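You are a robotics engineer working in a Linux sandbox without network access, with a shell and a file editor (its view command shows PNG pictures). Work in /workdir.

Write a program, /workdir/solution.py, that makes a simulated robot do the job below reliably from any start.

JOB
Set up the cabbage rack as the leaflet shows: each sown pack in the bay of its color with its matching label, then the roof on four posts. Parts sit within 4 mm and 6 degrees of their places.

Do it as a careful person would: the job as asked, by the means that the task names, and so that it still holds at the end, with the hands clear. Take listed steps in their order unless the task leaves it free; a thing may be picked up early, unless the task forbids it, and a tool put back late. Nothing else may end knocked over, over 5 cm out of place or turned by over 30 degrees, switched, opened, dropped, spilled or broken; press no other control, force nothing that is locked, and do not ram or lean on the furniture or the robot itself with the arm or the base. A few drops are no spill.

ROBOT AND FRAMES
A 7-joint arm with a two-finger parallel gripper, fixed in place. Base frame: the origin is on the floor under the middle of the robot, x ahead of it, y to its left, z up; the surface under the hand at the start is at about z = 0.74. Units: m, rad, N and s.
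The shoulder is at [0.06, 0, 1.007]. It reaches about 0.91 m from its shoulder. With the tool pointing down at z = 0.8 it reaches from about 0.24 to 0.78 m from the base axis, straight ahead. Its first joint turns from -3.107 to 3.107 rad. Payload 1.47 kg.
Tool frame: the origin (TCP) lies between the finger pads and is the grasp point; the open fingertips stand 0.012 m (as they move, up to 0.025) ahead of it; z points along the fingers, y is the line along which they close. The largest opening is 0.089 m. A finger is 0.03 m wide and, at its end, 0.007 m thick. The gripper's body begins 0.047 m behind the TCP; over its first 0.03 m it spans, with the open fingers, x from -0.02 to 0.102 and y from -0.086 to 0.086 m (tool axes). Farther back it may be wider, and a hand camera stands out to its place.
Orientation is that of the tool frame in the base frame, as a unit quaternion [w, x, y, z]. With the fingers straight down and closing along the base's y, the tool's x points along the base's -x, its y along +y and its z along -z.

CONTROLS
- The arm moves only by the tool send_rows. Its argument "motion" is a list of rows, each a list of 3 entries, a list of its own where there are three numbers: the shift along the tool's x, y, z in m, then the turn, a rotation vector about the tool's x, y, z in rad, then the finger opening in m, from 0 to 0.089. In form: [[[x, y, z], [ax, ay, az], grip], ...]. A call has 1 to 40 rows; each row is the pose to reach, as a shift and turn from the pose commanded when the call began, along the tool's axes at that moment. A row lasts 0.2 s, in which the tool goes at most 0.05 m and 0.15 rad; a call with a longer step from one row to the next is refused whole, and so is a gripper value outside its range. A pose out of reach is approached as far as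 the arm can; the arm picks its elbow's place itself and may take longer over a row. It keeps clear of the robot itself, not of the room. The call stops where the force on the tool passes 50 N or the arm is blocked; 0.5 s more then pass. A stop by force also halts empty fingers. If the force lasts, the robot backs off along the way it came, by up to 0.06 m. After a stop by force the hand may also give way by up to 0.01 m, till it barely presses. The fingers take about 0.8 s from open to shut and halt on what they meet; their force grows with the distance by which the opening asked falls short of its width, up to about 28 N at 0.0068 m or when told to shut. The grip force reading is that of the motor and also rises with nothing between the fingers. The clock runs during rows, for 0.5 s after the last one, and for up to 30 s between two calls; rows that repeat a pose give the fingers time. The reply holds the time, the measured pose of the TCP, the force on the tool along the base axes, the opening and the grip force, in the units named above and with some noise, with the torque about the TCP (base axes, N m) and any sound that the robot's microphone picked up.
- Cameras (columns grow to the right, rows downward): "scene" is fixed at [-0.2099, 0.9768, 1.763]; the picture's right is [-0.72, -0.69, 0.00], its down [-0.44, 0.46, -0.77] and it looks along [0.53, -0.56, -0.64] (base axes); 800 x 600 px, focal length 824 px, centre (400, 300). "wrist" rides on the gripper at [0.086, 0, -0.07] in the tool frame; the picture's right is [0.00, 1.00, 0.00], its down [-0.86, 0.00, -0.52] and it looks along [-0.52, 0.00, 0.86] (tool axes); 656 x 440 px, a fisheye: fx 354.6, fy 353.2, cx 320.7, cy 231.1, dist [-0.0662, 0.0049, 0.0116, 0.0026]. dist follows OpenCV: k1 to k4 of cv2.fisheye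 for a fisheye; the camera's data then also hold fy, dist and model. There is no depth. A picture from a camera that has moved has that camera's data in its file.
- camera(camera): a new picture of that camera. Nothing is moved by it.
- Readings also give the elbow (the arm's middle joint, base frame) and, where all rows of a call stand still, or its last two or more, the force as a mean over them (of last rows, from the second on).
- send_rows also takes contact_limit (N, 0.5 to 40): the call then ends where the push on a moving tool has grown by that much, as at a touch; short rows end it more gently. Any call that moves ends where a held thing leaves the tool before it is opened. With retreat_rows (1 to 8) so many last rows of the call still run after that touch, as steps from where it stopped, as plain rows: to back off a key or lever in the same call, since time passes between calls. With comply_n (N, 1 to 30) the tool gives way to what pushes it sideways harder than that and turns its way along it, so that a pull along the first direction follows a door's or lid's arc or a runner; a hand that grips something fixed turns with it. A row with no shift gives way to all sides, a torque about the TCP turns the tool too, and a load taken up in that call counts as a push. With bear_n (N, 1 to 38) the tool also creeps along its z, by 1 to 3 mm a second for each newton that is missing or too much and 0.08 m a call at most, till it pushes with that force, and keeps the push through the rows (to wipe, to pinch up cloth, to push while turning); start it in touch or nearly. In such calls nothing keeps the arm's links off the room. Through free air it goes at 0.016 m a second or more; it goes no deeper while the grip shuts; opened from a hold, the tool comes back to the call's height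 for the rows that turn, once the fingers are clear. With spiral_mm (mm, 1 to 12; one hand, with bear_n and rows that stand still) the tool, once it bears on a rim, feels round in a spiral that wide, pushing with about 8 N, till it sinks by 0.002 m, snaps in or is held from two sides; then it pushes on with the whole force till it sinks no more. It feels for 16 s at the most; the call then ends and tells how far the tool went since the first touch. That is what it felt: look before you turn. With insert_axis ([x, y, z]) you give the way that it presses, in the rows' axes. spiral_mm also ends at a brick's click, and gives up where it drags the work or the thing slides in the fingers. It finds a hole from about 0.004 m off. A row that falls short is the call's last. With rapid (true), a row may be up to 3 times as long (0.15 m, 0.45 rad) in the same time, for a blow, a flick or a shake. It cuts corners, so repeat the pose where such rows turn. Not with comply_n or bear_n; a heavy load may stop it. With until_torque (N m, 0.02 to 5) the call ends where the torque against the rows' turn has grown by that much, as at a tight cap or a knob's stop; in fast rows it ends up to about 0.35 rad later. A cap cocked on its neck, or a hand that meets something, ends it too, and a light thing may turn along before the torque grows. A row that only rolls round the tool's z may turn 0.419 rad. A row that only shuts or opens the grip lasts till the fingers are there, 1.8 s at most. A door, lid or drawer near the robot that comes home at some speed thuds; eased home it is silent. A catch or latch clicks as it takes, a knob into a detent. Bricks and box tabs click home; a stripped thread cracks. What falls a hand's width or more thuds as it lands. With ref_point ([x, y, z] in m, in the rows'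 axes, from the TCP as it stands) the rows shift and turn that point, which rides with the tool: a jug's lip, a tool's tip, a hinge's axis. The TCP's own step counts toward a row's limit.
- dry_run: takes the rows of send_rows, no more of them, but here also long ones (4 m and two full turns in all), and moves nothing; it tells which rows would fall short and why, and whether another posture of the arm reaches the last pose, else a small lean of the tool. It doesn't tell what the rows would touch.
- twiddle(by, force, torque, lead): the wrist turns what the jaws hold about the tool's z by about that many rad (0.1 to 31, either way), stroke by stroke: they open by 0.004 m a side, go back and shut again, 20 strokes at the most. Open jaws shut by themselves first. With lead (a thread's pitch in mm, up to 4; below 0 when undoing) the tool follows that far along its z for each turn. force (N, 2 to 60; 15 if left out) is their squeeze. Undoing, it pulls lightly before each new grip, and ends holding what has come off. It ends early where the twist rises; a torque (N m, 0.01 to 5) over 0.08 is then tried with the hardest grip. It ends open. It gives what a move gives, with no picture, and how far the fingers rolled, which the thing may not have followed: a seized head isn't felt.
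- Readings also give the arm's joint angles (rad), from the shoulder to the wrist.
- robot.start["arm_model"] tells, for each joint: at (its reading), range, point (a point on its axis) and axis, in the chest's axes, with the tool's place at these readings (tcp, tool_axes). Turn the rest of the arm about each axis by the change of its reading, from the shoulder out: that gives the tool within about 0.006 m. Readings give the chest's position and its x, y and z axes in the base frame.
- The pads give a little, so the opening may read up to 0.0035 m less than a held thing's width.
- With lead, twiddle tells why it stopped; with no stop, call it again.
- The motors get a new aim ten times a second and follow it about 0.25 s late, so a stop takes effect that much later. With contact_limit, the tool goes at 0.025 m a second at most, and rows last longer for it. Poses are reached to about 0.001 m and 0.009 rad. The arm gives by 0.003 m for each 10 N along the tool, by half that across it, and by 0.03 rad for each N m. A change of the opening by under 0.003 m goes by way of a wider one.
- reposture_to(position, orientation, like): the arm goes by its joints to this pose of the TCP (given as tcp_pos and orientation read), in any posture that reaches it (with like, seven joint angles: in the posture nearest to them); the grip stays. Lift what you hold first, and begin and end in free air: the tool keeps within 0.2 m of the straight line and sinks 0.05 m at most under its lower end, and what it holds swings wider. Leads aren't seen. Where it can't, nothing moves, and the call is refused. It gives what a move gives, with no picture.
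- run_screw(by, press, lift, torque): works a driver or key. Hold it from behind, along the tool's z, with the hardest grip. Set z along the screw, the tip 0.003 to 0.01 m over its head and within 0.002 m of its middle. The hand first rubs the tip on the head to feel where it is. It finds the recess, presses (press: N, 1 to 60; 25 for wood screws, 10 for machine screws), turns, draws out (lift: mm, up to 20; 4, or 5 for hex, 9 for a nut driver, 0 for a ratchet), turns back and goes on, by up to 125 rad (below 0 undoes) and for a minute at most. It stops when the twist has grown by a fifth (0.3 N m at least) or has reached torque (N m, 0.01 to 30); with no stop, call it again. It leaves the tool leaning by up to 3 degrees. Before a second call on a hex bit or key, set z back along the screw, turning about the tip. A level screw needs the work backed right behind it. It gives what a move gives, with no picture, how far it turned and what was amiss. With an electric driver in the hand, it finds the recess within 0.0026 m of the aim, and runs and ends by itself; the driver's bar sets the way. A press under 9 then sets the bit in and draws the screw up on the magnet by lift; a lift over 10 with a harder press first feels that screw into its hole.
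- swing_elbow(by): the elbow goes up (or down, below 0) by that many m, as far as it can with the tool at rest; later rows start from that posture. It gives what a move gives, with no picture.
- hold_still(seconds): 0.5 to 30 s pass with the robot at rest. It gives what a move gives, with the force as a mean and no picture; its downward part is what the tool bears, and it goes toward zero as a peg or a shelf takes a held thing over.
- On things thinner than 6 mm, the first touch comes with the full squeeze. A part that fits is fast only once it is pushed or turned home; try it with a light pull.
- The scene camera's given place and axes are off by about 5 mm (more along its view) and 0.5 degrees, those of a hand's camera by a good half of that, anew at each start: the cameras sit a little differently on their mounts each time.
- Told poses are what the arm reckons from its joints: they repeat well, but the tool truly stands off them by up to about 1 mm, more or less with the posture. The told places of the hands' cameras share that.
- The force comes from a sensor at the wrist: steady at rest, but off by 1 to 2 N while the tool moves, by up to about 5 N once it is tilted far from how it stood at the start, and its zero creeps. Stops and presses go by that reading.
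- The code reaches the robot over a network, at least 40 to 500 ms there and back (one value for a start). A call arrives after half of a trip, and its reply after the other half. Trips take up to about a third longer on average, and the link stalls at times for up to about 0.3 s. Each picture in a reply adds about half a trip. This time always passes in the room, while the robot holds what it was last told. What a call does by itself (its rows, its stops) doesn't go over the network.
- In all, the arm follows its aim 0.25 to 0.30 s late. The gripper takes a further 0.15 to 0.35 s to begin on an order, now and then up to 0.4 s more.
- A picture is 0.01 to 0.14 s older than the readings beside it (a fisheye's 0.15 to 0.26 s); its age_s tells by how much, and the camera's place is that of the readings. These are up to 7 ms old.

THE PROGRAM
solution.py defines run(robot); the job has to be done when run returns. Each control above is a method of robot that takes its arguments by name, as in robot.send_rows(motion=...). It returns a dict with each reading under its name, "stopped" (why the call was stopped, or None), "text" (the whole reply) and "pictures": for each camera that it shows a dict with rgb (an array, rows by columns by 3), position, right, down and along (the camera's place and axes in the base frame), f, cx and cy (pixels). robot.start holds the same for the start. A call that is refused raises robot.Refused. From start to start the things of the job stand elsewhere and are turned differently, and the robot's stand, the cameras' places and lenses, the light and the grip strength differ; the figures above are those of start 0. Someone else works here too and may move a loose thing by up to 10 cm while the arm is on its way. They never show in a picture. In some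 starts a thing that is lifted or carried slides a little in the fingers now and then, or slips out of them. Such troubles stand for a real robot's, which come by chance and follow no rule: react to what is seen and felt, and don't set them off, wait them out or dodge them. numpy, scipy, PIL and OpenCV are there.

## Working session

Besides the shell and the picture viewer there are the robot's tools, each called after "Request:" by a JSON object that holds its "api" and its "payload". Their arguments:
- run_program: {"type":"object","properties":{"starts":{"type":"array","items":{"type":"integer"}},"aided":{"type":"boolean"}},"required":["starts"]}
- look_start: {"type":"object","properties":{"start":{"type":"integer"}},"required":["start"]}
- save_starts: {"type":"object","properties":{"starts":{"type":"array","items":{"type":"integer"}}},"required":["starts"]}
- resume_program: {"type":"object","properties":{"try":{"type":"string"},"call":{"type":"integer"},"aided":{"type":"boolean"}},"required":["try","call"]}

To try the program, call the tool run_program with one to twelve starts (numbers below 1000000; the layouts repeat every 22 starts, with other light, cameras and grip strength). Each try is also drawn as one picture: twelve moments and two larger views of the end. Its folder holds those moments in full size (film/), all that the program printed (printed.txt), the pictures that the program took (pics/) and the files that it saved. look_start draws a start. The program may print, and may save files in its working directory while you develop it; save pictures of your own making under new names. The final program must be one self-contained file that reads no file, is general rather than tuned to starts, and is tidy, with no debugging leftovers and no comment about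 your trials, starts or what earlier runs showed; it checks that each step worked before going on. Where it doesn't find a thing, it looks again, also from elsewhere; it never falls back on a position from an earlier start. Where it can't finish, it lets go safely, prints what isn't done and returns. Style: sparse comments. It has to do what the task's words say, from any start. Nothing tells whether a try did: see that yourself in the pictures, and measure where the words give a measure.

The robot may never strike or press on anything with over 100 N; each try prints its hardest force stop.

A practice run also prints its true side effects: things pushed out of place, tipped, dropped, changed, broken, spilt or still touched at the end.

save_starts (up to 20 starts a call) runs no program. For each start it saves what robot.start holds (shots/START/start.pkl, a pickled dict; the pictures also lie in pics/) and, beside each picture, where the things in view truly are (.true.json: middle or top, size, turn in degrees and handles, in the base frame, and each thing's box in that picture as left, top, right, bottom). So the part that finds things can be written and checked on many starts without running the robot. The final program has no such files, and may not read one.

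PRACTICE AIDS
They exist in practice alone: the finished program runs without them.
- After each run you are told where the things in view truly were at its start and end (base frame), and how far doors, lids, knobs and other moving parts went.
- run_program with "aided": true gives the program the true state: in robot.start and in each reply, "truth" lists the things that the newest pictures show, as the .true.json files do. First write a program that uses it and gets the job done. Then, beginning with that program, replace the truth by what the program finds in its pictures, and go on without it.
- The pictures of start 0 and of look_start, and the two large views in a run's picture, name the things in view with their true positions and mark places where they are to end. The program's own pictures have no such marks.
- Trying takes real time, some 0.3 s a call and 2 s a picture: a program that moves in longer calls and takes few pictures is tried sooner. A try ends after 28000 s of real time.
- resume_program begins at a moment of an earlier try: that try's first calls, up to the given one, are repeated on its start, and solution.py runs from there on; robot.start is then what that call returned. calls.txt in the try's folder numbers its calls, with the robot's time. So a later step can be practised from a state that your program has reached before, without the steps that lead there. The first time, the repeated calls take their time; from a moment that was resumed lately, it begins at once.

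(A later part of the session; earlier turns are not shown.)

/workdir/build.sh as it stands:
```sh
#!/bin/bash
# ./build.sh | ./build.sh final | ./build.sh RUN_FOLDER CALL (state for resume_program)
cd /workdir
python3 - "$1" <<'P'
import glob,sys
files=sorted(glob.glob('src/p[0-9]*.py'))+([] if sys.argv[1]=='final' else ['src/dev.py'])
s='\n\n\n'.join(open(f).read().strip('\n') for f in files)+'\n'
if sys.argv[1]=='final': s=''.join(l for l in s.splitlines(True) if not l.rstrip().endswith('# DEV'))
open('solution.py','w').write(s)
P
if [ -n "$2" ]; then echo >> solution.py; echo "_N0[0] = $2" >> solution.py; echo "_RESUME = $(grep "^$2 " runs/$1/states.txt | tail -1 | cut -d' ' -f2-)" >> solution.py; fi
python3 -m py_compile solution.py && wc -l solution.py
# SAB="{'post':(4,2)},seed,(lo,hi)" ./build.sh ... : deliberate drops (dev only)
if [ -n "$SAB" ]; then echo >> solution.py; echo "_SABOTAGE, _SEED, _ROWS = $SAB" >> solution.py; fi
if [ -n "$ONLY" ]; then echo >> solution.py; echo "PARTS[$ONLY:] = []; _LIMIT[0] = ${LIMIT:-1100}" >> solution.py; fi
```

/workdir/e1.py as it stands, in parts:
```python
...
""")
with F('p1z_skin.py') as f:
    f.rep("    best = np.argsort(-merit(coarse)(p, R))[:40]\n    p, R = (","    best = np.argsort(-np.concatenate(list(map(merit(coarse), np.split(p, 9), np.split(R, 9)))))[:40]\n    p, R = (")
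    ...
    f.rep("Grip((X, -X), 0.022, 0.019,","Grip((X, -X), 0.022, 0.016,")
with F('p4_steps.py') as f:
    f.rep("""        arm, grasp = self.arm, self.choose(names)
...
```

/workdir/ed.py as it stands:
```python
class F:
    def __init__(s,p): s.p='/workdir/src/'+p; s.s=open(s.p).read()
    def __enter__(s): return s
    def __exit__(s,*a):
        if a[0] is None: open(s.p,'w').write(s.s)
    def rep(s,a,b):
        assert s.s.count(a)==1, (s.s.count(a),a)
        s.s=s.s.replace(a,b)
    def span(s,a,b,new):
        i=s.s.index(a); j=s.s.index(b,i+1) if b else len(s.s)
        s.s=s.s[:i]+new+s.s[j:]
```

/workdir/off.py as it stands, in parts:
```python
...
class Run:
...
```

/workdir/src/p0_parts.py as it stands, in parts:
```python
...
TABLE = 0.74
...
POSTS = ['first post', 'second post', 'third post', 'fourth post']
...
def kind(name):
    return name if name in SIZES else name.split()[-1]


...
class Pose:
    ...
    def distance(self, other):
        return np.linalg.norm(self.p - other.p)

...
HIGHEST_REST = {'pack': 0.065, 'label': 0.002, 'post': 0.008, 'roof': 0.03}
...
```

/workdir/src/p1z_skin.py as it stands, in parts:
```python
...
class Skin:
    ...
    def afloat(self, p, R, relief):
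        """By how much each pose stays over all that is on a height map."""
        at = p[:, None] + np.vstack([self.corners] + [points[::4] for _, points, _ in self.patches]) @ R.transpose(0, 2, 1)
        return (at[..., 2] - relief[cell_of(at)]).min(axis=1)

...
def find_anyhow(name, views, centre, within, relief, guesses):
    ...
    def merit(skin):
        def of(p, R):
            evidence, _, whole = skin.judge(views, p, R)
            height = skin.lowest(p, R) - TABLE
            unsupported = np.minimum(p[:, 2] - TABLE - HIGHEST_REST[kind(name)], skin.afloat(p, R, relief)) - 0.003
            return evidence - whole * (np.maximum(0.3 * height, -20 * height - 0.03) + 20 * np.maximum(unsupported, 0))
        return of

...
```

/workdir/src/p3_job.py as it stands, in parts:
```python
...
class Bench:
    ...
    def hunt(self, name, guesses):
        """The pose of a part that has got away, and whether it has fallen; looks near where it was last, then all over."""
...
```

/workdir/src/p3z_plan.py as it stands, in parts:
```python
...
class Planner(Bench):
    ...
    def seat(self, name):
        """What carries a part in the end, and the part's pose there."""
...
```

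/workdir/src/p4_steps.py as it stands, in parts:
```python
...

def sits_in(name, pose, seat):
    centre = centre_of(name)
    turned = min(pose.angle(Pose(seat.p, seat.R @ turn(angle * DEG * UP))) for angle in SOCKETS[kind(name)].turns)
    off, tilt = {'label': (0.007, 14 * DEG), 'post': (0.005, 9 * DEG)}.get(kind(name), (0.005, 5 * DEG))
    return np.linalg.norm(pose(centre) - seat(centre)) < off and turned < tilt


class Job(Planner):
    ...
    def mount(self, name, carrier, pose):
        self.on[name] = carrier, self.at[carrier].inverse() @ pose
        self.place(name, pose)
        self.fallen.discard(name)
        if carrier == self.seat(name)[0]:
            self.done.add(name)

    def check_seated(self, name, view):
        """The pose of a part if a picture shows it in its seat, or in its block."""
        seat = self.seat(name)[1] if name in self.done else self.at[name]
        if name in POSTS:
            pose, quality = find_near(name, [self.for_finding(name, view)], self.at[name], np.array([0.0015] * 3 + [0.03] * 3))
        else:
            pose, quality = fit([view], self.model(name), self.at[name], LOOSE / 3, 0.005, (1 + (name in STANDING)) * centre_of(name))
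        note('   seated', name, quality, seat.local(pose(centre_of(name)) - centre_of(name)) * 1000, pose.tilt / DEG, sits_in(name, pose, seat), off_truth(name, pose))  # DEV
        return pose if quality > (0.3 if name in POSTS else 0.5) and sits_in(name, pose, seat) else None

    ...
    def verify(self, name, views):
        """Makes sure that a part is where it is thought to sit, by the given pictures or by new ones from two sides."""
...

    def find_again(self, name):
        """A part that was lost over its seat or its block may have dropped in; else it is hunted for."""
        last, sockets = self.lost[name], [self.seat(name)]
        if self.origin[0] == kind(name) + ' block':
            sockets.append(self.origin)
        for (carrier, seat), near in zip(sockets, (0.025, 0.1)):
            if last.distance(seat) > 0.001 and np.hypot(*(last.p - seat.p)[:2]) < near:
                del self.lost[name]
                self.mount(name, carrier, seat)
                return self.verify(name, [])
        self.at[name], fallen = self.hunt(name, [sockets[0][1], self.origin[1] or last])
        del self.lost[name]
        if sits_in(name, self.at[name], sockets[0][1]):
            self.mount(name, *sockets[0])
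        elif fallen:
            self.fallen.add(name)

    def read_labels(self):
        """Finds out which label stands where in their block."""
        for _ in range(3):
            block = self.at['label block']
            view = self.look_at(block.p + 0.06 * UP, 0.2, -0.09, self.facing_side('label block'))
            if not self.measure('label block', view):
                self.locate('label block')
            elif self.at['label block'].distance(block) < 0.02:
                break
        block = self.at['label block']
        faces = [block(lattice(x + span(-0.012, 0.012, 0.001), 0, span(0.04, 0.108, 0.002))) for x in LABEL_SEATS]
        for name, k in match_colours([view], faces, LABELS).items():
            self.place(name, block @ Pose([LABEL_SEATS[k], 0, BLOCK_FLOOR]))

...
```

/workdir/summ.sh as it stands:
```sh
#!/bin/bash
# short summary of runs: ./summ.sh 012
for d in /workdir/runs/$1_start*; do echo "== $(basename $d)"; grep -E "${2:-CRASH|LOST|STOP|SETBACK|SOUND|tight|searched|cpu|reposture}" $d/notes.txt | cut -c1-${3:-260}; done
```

```bash
cd /workdir && cat > tmp/e.py <<'E'
from ed import F
with F('p4_steps.py') as f:
    f.span("    def find_again(self, name):","    def read_labels",'''    def find_again(self, name):
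        """A part that was lost over its seat or on its way from its block may have dropped in; else it is hunted for."""
        last, (carrier, seat), (block, taken_at) = self.lost[name], self.seat(name), self.origin
        sockets = [(carrier, seat)] * bool(last.distance(seat) > 0.001 and np.hypot(*(last.p - seat.p)[:2]) < 0.025)
        sockets += [self.origin] * (block == kind(name) + ' block')
        self.origin = None, taken_at
        for socket in sockets:
            del self.lost[name]
            self.mount(name, *socket)
            self.verify(name, [])
            if name in self.on:
                return
            self.lost[name] = last
        self.at[name], fallen = self.hunt(name, [seat, taken_at or last])
        del self.lost[name]
        if sits_in(name, self.at[name], seat):
            self.mount(name, carrier, seat)
        elif fallen:
            self.fallen.add(name)

''')
with F('p1z_skin.py') as f:
    f.rep("""            unsupported = np.minimum(p[:, 2] - TABLE - HIGHEST_REST[kind(name)], skin.afloat(p, R, relief)) - 0.003
""","""            unsupported = np.minimum(p[:, 2] - TABLE - HIGHEST_REST[kind(name)], skin.afloat(p, R, relief)) - 0.003
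            unsupported = np.maximum(unsupported, (R[:, 2, 2] < 0.9) * (height - 0.08))
""")
E
python3 tmp/e.py; cat thr.py | head -30; ./summ.sh 040 'CRASH|SETBACK|LOST|tight|nudge|cpu' 110 | grep -v 'stopped on its way' | awk '/^==/{printf "\n%s: ",$2;next}{printf "%s|",$1" "$3" "$4" "$5" "$6" "$7}' | cut -c1-700
```

```text
from off import *
import off,pickle,multiprocessing as mp
cv2.setNumThreads(1)
def one(a):
    run,name,pics,c,tilt,was=a; R=Run(run); j=R.job(pics[-1]); j.held=None; j.at.pop(name,None); c=np.array(c); res=[]
    t0=time.process_time()
    for calls,within in ((pics[:1],.25),(pics[1:],.12)):
        vs=[j.for_finding(name,R.view(n)) for n in calls]
        for _ in range(2):
            pose,l=find_anyhow(name,vs,c+[.02,.02,0],within,relief_of(j.obstacles(),j.ground),[j.seat(name)[1]])
            e=np.linalg.norm(pose(centre_of(name))-c)*1000; res.append((e,l,abs(pose.tilt/DEG-tilt)))
    return run,name,tilt,res,time.process_time()-t0
H=pickle.load(open('tmp/hunts.pkl','rb'))
if len(sys.argv)>1: H=[H[int(k)] for k in sys.argv[1:]]
with mp.Pool(2) as P: O=P.map(one,H,1)
for k,(run,name,tilt,res,t) in enumerate(O):
    if len(sys.argv)>1 or max(r[0] for r in res[:2])>40 or min(r[1] for r in res[:2])<.25 or max(r[0]+r[2] for r in res[2:])>10 or min(r[1] for r in res[2:])<.4: print(k,run,name,'t%d'%tilt,*['%.0fmm/%.0fd/%.2f'%(e,d,l) for e,l,d in res])
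print(len(O),'good',sum(r[0]+r[2]<10 and r[1]>.35 for o in O for r in o[3][2:])/2,'time',np.mean([o[4] for o in O]))

040_start142: 158 LOST red label [0.386 0.487|318 LOST third post [0.316 0.46|424 cpu 40.8   |
040_start143: 280 tight way -0.00021 [-0.0046 0.011]|299 tight way -0.000614 [-0.0043 0.0128]|336 cpu 18.9   |
040_start144: 107 LOST green pack [0.547 0.189|218 tight way -0.00252 [-0.0043 0.0098]|312 cpu 20.7   |
040_start145: 85 LOST green pack [0.549 0.228|119 LOST yellow pack [0.633 0.248|154 LOST red label [0.44 -0.139|191 SETBACK the red label is|221 SETBACK the red label is|224 cpu 43.5   |
040_start146: 209 LOST green label [0.444 -0.174|303 LOST second post [0.549 -0.134|365 LOST roof [0.618 0.147 0.974]|370 cpu 23.5   |
040_start147: 101 LOST blue pack [0.109 0.7|120 LOST blue pack [0.119 0.717|271 LOST yellow label [0.529 0.26|282 nudge yellow label [0.622 0.259|350 SETBACK the first post has|355 SETBACK the first post has|356 LOST first post [0.616 0.198|371 SETBACK the first post cannot|483 cpu 45.8   |
040_start148: 52 LOST purple pack [0.505 0.401|265 LOST yellow label [0.466 -0.0462|370 LOST third post [0.506 -0.0583|419 tight way -0.00704 [0.0114 0.03]|456 LOST roof [0.362 0.202 0.891]|481 cpu 42.9   |
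040_start149: 25 LOST red pack [0.432 0.384|297 LOST third post [0.599 0.142|375 cpu 25.8   |
040_start150: 156 LOST purple label [0.498 -0.002|209 LOST purple label [0.623 0.0754|220 nudge purple label [0.728 0.201|237 nudge purple label [0.731 0.24|254 nudge purple label [0.724 0.217|449 cpu 48   |
040_start151: 62 LOST blue pack [0.623 0.215|191 LOST green label [0.499 -0.127|340 LOST roof [0.431 0.0854 0.86]|365 cpu 26.5   |
040_start152: 65 LOST green pack [0.573 0.112|298 LOST roof [0.545 0.0055 0.982]|309 SETBACK the roof cannot be|320 SETBACK the roof cannot be|343 SETBACK the roof cannot be|360 SETBACK the roof cannot be|364 cpu 37.8   |
040_start153: 34 SETBACK the red pack has|35 LOST red pack [0.541 0.132|324 cpu 20.2   |
```

```bash
cd /workdir && python3 - <<'E'
from off import *
R=Run('040_start145')
for n in range(150,157):
    name,kw,r=R.L[n-1-R.n0]
    print(n,name,len(kw.get('motion',[])),r.get('t'),r.get('tcp_pos'),r.get('ft_force'),r.get('finger_gap'),r.get('gripper_force'),str(r.get('stopped'))[:60], [k for k in r if 'sound' in k])
name,kw,r=R.L[153-1-R.n0]; print(np.round([row[0] for row in kw['motion']][:9],3))
E
grep -h -E 'left the tool|has left' runs/03[0-9]_start*/notes.txt runs/040*/notes.txt | cut -c1-50 | wc -l; for f in runs/03[0-9]_start*/notes.txt runs/040*/notes.txt; do grep -B4 'left the tool' $f | grep -E 'gripped|left the tool' | sed -E 's/.*gripped (\w+ \w+|roof).*/\1/; s/.*(row [0-9]+).*/\1/' | tr '\n' ' ' | sed "s|^|$(basename $(dirname $f)) |;s|$|\n|"; done
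```

```text
150 send_rows 12 332.0 [0.3557, -0.2059, 0.8212] [0.4, 0.3, 0.8] 0.0255 0.0 None []
151 send_rows 3 334.1 [0.3553, -0.2056, 0.8208] [0.1, 0.6, 0.9] 0.002 20.3 None []
152 send_rows 8 336.6 [0.3552, -0.2056, 0.8669] [0.2, 0.5, 0.3] 0.002 20.9 None []
153 send_rows 18 339.1 [0.4425, -0.1361, 0.9085] [0.8, 3.4, 0.3] 0.0 17.1 stopped in row 8: the held thing left the tool; the commande []
154 hold_still 0 340.6 [0.4404, -0.1388, 0.9088] [0.1, 0.6, 0.3] 0.0 17.4 None []
155 send_rows 4 342.4 [0.4399, -0.1385, 0.949] [0.2, 0.3, 0.1] 0.0 17.0 None []
156 camera 0 None None None None None None []
[[ 0.     0.    -0.021]
 [ 0.     0.    -0.042]
 [-0.013 -0.021 -0.042]
 [-0.029 -0.042 -0.042]
 [-0.046 -0.062 -0.042]
 [-0.065 -0.081 -0.042]
 [-0.086 -0.099 -0.042]
 [-0.109 -0.116 -0.042]
 [-0.133 -0.131 -0.042]]
18
031_start0 yellow pack row 6 
031_start1 red pack row 10 
031_start2 blue pack row 6 
032_start88 row 31 
032_start92 purple pack row 7 row 1 
032_start93 blue pack row 8 row 3 
034_start101 blue label row 12 
034_start102 red pack row 6 
034_start107 yellow pack row 7 
040_start145 green pack row 9 red label row 8 
040_start147 blue pack row 8 
040_start150 row 20 
040_start151 green label row 11 
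```

```bash
cd /workdir && (timeout 500 python3 thr.py | tail -12 | cut -c1-150); ONLY=6 LIMIT=600 ./build.sh 040_start145 156 && sed -i 's/^PARTS\[6:\] = \[\]/PARTS[:] = PACKS + ["red label"]/' solution.py && tail -c 80 solution.py
```

```text
0 022_start11 purple label t7 5mm/1d/0.60 8mm/1d/0.59 1mm/0d/0.21 1mm/0d/0.21
3 022_start14 second post t0 139mm/42d/0.63 141mm/46d/0.65 2mm/0d/0.78 5mm/0d/0.72
8 031_start0 blue label t99 25mm/9d/0.86 28mm/8d/0.89 15mm/2d/0.84 15mm/2d/0.85
10 031_start1 red label t30 7mm/2d/0.69 37mm/23d/0.55 57mm/106d/0.21 57mm/108d/0.20
24 031_start18 yellow label t2 49mm/93d/0.05 59mm/86d/0.07 55mm/84d/0.03 53mm/92d/0.03
30 031_start7 second post t0 204mm/127d/0.61 189mm/42d/0.59 2mm/1d/0.86 3mm/178d/0.80
34 good 29.5 time 8.016232698588235
2249 solution.py
0093412724]], "float64"))}])

PARTS[:] = PACKS + ["red label"]; _LIMIT[0] = 600
```

Request:
{"api": "resume_program", "payload": {"try": "040_start145", "call": 156, "aided": true}}

```text
start 145: the program ran to its end; ended at 396 s after 22 calls; force stops 0; side effects: none; picture: runs/041_start145/film.png
truly, at the start (base frame, m): rack base middle [0.546, 0.042, 0.76], turned -96.0 degrees; green cell pack middle [0.505, 0.369, 0.769], turned -92.0 degrees; green stake label middle [0.355, -0.303, 0.796], turned -91.0 degrees; red cell pack middle [0.348, 0.276, 0.769], turned -74.0 degrees; red stake label middle [0.357, -0.207, 0.796], turned -91.0 degrees; yellow cell pack middle [0.641, 0.481, 0.769], turned -95.0 degrees; yellow stake label middle [0.354, -0.335, 0.796], turned -91.0 degrees; blue cell pack middle [0.545, 0.286, 0.769], turned 102.0 degrees; blue stake label middle [0.354, -0.239, 0.796], turned -91.0 degrees; purple cell pack middle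 [0.35, 0.433, 0.769], turned 76.0 degrees; purple stake label middle [0.353, -0.271, 0.796], turned -91.0 degrees; roof post middle [0.594, -0.24, 0.849], turned -118.0 degrees; roof post middle [0.571, -0.283, 0.849], turned -118.0 degrees; roof post middle [0.548, -0.325, 0.849], turned -118.0 degrees; roof post middle [0.525, -0.367, 0.849], turned -118.0 degrees; rack roof middle [0.343, 0.038, 0.757], turned -89.0 degrees
truly, at the end (base frame, m): rack base middle [0.546, 0.042, 0.76], turned -96.0 degrees; green cell pack middle [0.558, 0.158, 0.779], turned -96.0 degrees; green stake label middle [0.353, -0.304, 0.796], turned -91.0 degrees; red cell pack middle [0.552, 0.098, 0.779], turned -96.0 degrees; red stake label middle [0.596, 0.093, 0.822], turned -96.0 degrees; yellow cell pack middle [0.546, 0.041, 0.779], turned -96.0 degrees; yellow stake label middle [0.352, -0.335, 0.796], turned -91.0 degrees; blue cell pack middle [0.54, -0.015, 0.779], turned -96.0 degrees; blue stake label middle [0.353, -0.24, 0.796], turned -91.0 degrees; purple cell pack middle [0.534, -0.074, 0.779], turned -96.0 degrees; purple stake label middle [0.353, -0.271, 0.796], turned -91.0 degrees; roof post middle [0.594, -0.24, 0.849], turned -118.0 degrees; roof post middle [0.571, -0.283, 0.849], turned -118.0 degrees; roof post middle [0.548, -0.325, 0.849], turned -118.0 degrees; roof post middle [0.525, -0.367, 0.849], turned -118.0 degrees; rack roof middle [0.343, 0.038, 0.757], turned -89.0 degrees
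The cabbage rack is set up.
```

```bash
cd /workdir && cut -c1-150 runs/041_start145/notes.txt | head -24
```

```text
156 0s STEP find_again red label
158 348s    seated red label 0.681 [2.01 0.7 -0.373] 0.863 True T[-1.2 0.3 -0.4 y-0.2 t2]
158 348s STEP pick ['red label']
158 348s    plan red label 0 0.004 [-0 0 75] [-91.2 0 0] 0.002 False
161 355s    measure label block 0 0.984 0.997 [-0.161 0.376 0.0001] 0.0237 
164 363s    gripped red label 0.002 [0.3 0.2 0.3] [0.194 0.439 -0.5]
165 365s STEP carry
167 370s    held label 2.5 T[0.3 2.4 -0.2 y-0.2 t0]
167 370s    measure rack 0 0.652 0.961 [0.41 -0.771 0.0003] 0.0242 T[-0.4 -1.7 0.0 y-0.0 t0]
167 370s    own edges 0.68 [-0.546 0.543 0.0001] T[-1.0 -1.1 0.0 y0.1 t0]
167 370s    seated red pack 0.904 [-0.531 0.996 0.0086] 1.62 True T[0.0 -0.0 0.0 y0.3 t0]!tilt2
173 383s    lowered [-0.0436 0.469 0.321] [0.1 0.3 0.9] 0.002
177 392s    seated red label 0.824 [1.81 -0.0238 -0.797] 1.4 True T[-1.2 0.1 -1.0 y-0.2 t2]
178 396s rss 141 real 58.8
178 396s cpu 0.623
```

```bash
cd /workdir; awk '$1>=340 && $1<=400' runs/040_start147/notes.txt | grep -v -E 'measure|own edges' | cut -c1-135 | head -40; echo; awk '$1>=200 && $1<=275' runs/040_start150/notes.txt | grep -v -E 'measure|own edges' | cut -c1-135 | head -36
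```

```text
341 839s    seated yellow label 0.704 [-0.36 -1.49 -0.0858] 0.188 True T[-1.0 -0.4 0.4 y-0.8 t0]
341 839s STEP prepare post
343 844s STEP pick ['first post', 'second post', 'third post', 'fourth post']
343 844s    plan first post 0 0.004 [-1.79 -3.1 164] [19.3 16 0] 0.016 False
349 858s    gripped first post 0.0159 [0.1 0.1 0] [-0.279 -0.0114 0.603]
350 861s STEP carry
350 861s SETBACK the first post has slid down to its tenon
351 862s SABOTAGE row 0 of 4
353 866s    STOP sabotage [0.612 0.196 0.987] [0.613 0.197 0.997] [0.2 0 -0.2] 0 [0.497 0.182 -0.168 1.85 0.04 0.838 -0.021]
355 868s STEP carry
355 868s SETBACK the first post has left the fingers
356 870s LOST first post [0.616 0.198 0.785]
358 872s STEP find_again first post
360 876s    seated first post 0.868 [0.409 5.63 -0.88] 4.48 False T[-2.6 1.8 -0.9 y-14.0 t4]
362 879s    seated first post 0.828 [2.12 5.36 2.17] 4.85 False T[-1.4 0.5 2.2 y-14.7 t4]
362 879s STEP find_again first post
365 886s    hunt first post 0.483 [0.56 0.299 0.818] [-0.268 0.66 -0.702] T[-63.2 98.6 -31.1 y14.1 t4]!tilt135
371 897s    hunted first post 0.656 [0.622 0.201 0.85] [0.053 0.0906 -0.995] T[-0.6 0.5 0.6 y77.4 t4]!tilt174
371 897s STEP pick ['first post', 'second post', 'third post', 'fourth post']
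371 897s SETBACK the first post cannot be got at
373 904s STEP find_again first post
375 908s    seated first post 0.808 [-0.661 6.12 -0.488] 4.07 False T[-3.1 2.9 -0.5 y-13.8 t4]
377 912s    seated first post 0.828 [3.23 3.78 0.239] 4.51 True T[-1.6 -1.4 0.2 y-13.5 t4]
377 912s STEP pick ['first post', 'second post', 'third post', 'fourth post']
377 912s    plan first post 0 0.004 [-1.79 -3.1 164] [19.3 16 0] 0.016 False
383 928s    gripped first post 0.0159 [-0.1 0.4 0.2] [0.163 -0.0725 -0.0971]
384 930s STEP carry
387 938s    held post 0.489 [-1.52 -0.0262 -0.0027] T[-4.2 -5.8 -0.8 y-15.0 t4]!tilt1
393 952s    lowered [0.906 2.1 7.13] [-1 -1.2 -0.1] 0.0159
397 962s    reposture [1.03 0.099 0.037 1.4 0 1.6 0]
399 965s    seated first post 0.818 [-1.72 0.9 0.857] 0.279 True T[-1.4 2.7 0.9 y-7.6 t0]
399 965s STEP pick ['second post', 'third post', 'fourth post']
399 965s    plan second post 0 0.004 [-1.79 -3.1 164] [19.3 16 -0] 0.016 False

200 392s    lowered [1.23 0.0668 31.9] [-0.7 0.2 0.9] 0.0221
206 409s    shown 0.969 [1.72 1.25 3.81 -9.6 3.59 -2.48] 0.447 [-0.822 -1.28 4.45] [-0.179 0.271 0.106] T[-2.1 2.0 -2.8 y0.9 t18]!tilt2
206 409s STEP carry
208 423s    SOUND ['thud']
208 423s SETBACK the arm was stopped on its way
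209 424s LOST purple label [0.623 0.0754 0.838]
211 426s STEP find_again purple label
214 437s    hunt purple label 0.888 [0.722 0.194 0.741] [0 1 -0] T[0.2 -0.1 0.0 y0.1 t90]
220 445s    hunted purple label 0.918 [0.722 0.194 0.741] [0 1 -0] T[0.4 -0.4 0.0 y-0.0 t90]
220 445s STEP pick ['green label', 'yellow label', 'purple label']
220 445s    nudge purple label [0.728 0.201 0.769] [-13.6 20 -15] True [0 0.045 0]
223 454s    confirm purple label 0.942 [0.124 -0.189 0] T[0.4 -0.6 0.0 y-0.2 t90]
226 463s    STOP None [0.728 0.237 0.783] [0.731 0.235 0.794] [-0.8 -0.3 -0.1] 0 [0.733 1.05 -0.473 1.15 -0.028 0.913 0.754]
228 465s STEP find_again purple label
231 470s    hunt purple label 0.904 [0.723 0.235 0.741] [0 1 0] T[0.2 -0.6 0.0 y0.2 t90]
237 478s    hunted purple label 0.911 [0.723 0.235 0.741] [0 1 -0] T[0.1 -0.7 0.0 y0.1 t90]
237 478s STEP pick ['green label', 'yellow label', 'purple label']
237 478s    nudge purple label [0.731 0.24 0.769] [-10.6 20 -15] True [-0 -0.045 0]
240 487s    confirm purple label 0.951 [-0.334 -0.357 0] T[-0.0 -1.1 0.0 y0.3 t90]
242 494s    STOP None [0.734 0.2 0.769] [0.73 0.195 0.77] [-0.6 3.3 11.6] 0 [0.693 1 -0.456 1.3 -0.047 0.75 0.674]
243 496s    STOP None [0.731 0.203 0.783] [0.734 0.208 0.794] [-0.4 -0.3 -0.4] 0 [0.702 0.979 -0.461 1.29 -0.054 0.798 0.672]
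245 499s STEP find_again purple label
248 503s    hunt purple label 0.906 [0.724 0.195 0.741] [-0 1 -0] T[0.0 -0.2 0.0 y-0.1 t90]
254 511s    hunted purple label 0.915 [0.724 0.194 0.741] [0 1 -0] T[-0.2 -0.7 0.0 y-0.3 t90]
254 511s STEP pick ['green label', 'yellow label', 'purple label']
254 511s    nudge purple label [0.724 0.217 0.767] [78.1 -0 0] True [0 0.045 0]
257 521s    confirm purple label 0.972 [-0.451 0.863 0] T[-0.6 0.2 0.0 y-0.2 t90]
260 530s    STOP None [0.724 0.253 0.78] [0.729 0.252 0.791] [-0.3 -0.6 0] 0 [0.351 1.14 0.031 0.808 -0.033 1.19 -0.981]
262 533s STEP find_again purple label
265 539s    hunt purple label 0.906 [0.725 0.237 0.741] [0 1 0] T[-0.1 0.1 0.0 y-0.2 t90]
271 546s    hunted purple label 0.906 [0.725 0.237 0.741] [0 1 0] T[-0.1 0.3 0.0 y-0.4 t90]
271 546s STEP pick ['green label', 'yellow label', 'purple label']
271 546s    plan purple label 1 0.002 [-0 31.8 27.7] [88.6 12 -0] 0.022 True
274 556s    confirm purple label 0.828 [-0.519 -0.386 0] T[-0.5 -0.0 0.0 y-0.2 t90]
```

```bash
cd /workdir && cat > tmp/e.py <<'E'
from ed import F
with F('p4_steps.py') as f:
    f.rep("def sits_in(name, pose, seat):","def sits_in(name, pose, seat, play=0.0):")
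    f.rep("< off and turned < tilt","< off + play and turned < tilt")
    f.rep("        return pose if quality > (0.3 if name in POSTS else 0.5) and sits_in(name, pose, seat) else None",
          "        return pose if quality > (0.3 if name in POSTS else 0.5) and sits_in(name, pose, seat, 0.005 * (name not in self.done)) else None")
with F('p1z_skin.py') as f:
    f.rep("""            unsupported = np.maximum(unsupported, (R[:, 2, 2] < 0.9) * (height - 0.08))
            return evidence - whole * (np.maximum(0.3 * height, -20 * height - 0.03) + 20 * np.maximum(unsupported, 0))
""","""            unsteady = (R[:, 2, 2] < 0.9) * (height - 0.08) + 0.1 * (R[:, 2, 2] < -0.9) * (name in POSTS)
            return evidence - whole * (np.maximum(0.3 * height, -20 * height - 0.03) + 20 * np.maximum(unsupported, unsteady).clip(0))
""")
E
python3 tmp/e.py; SAB="{'pack':(5,.6),'label':(5,.9),'post':(4,.7),'roof':(1,.3)},12,(5,19)" ./build.sh; cp -r src old/src_042
```

```text
2246 solution.py
```

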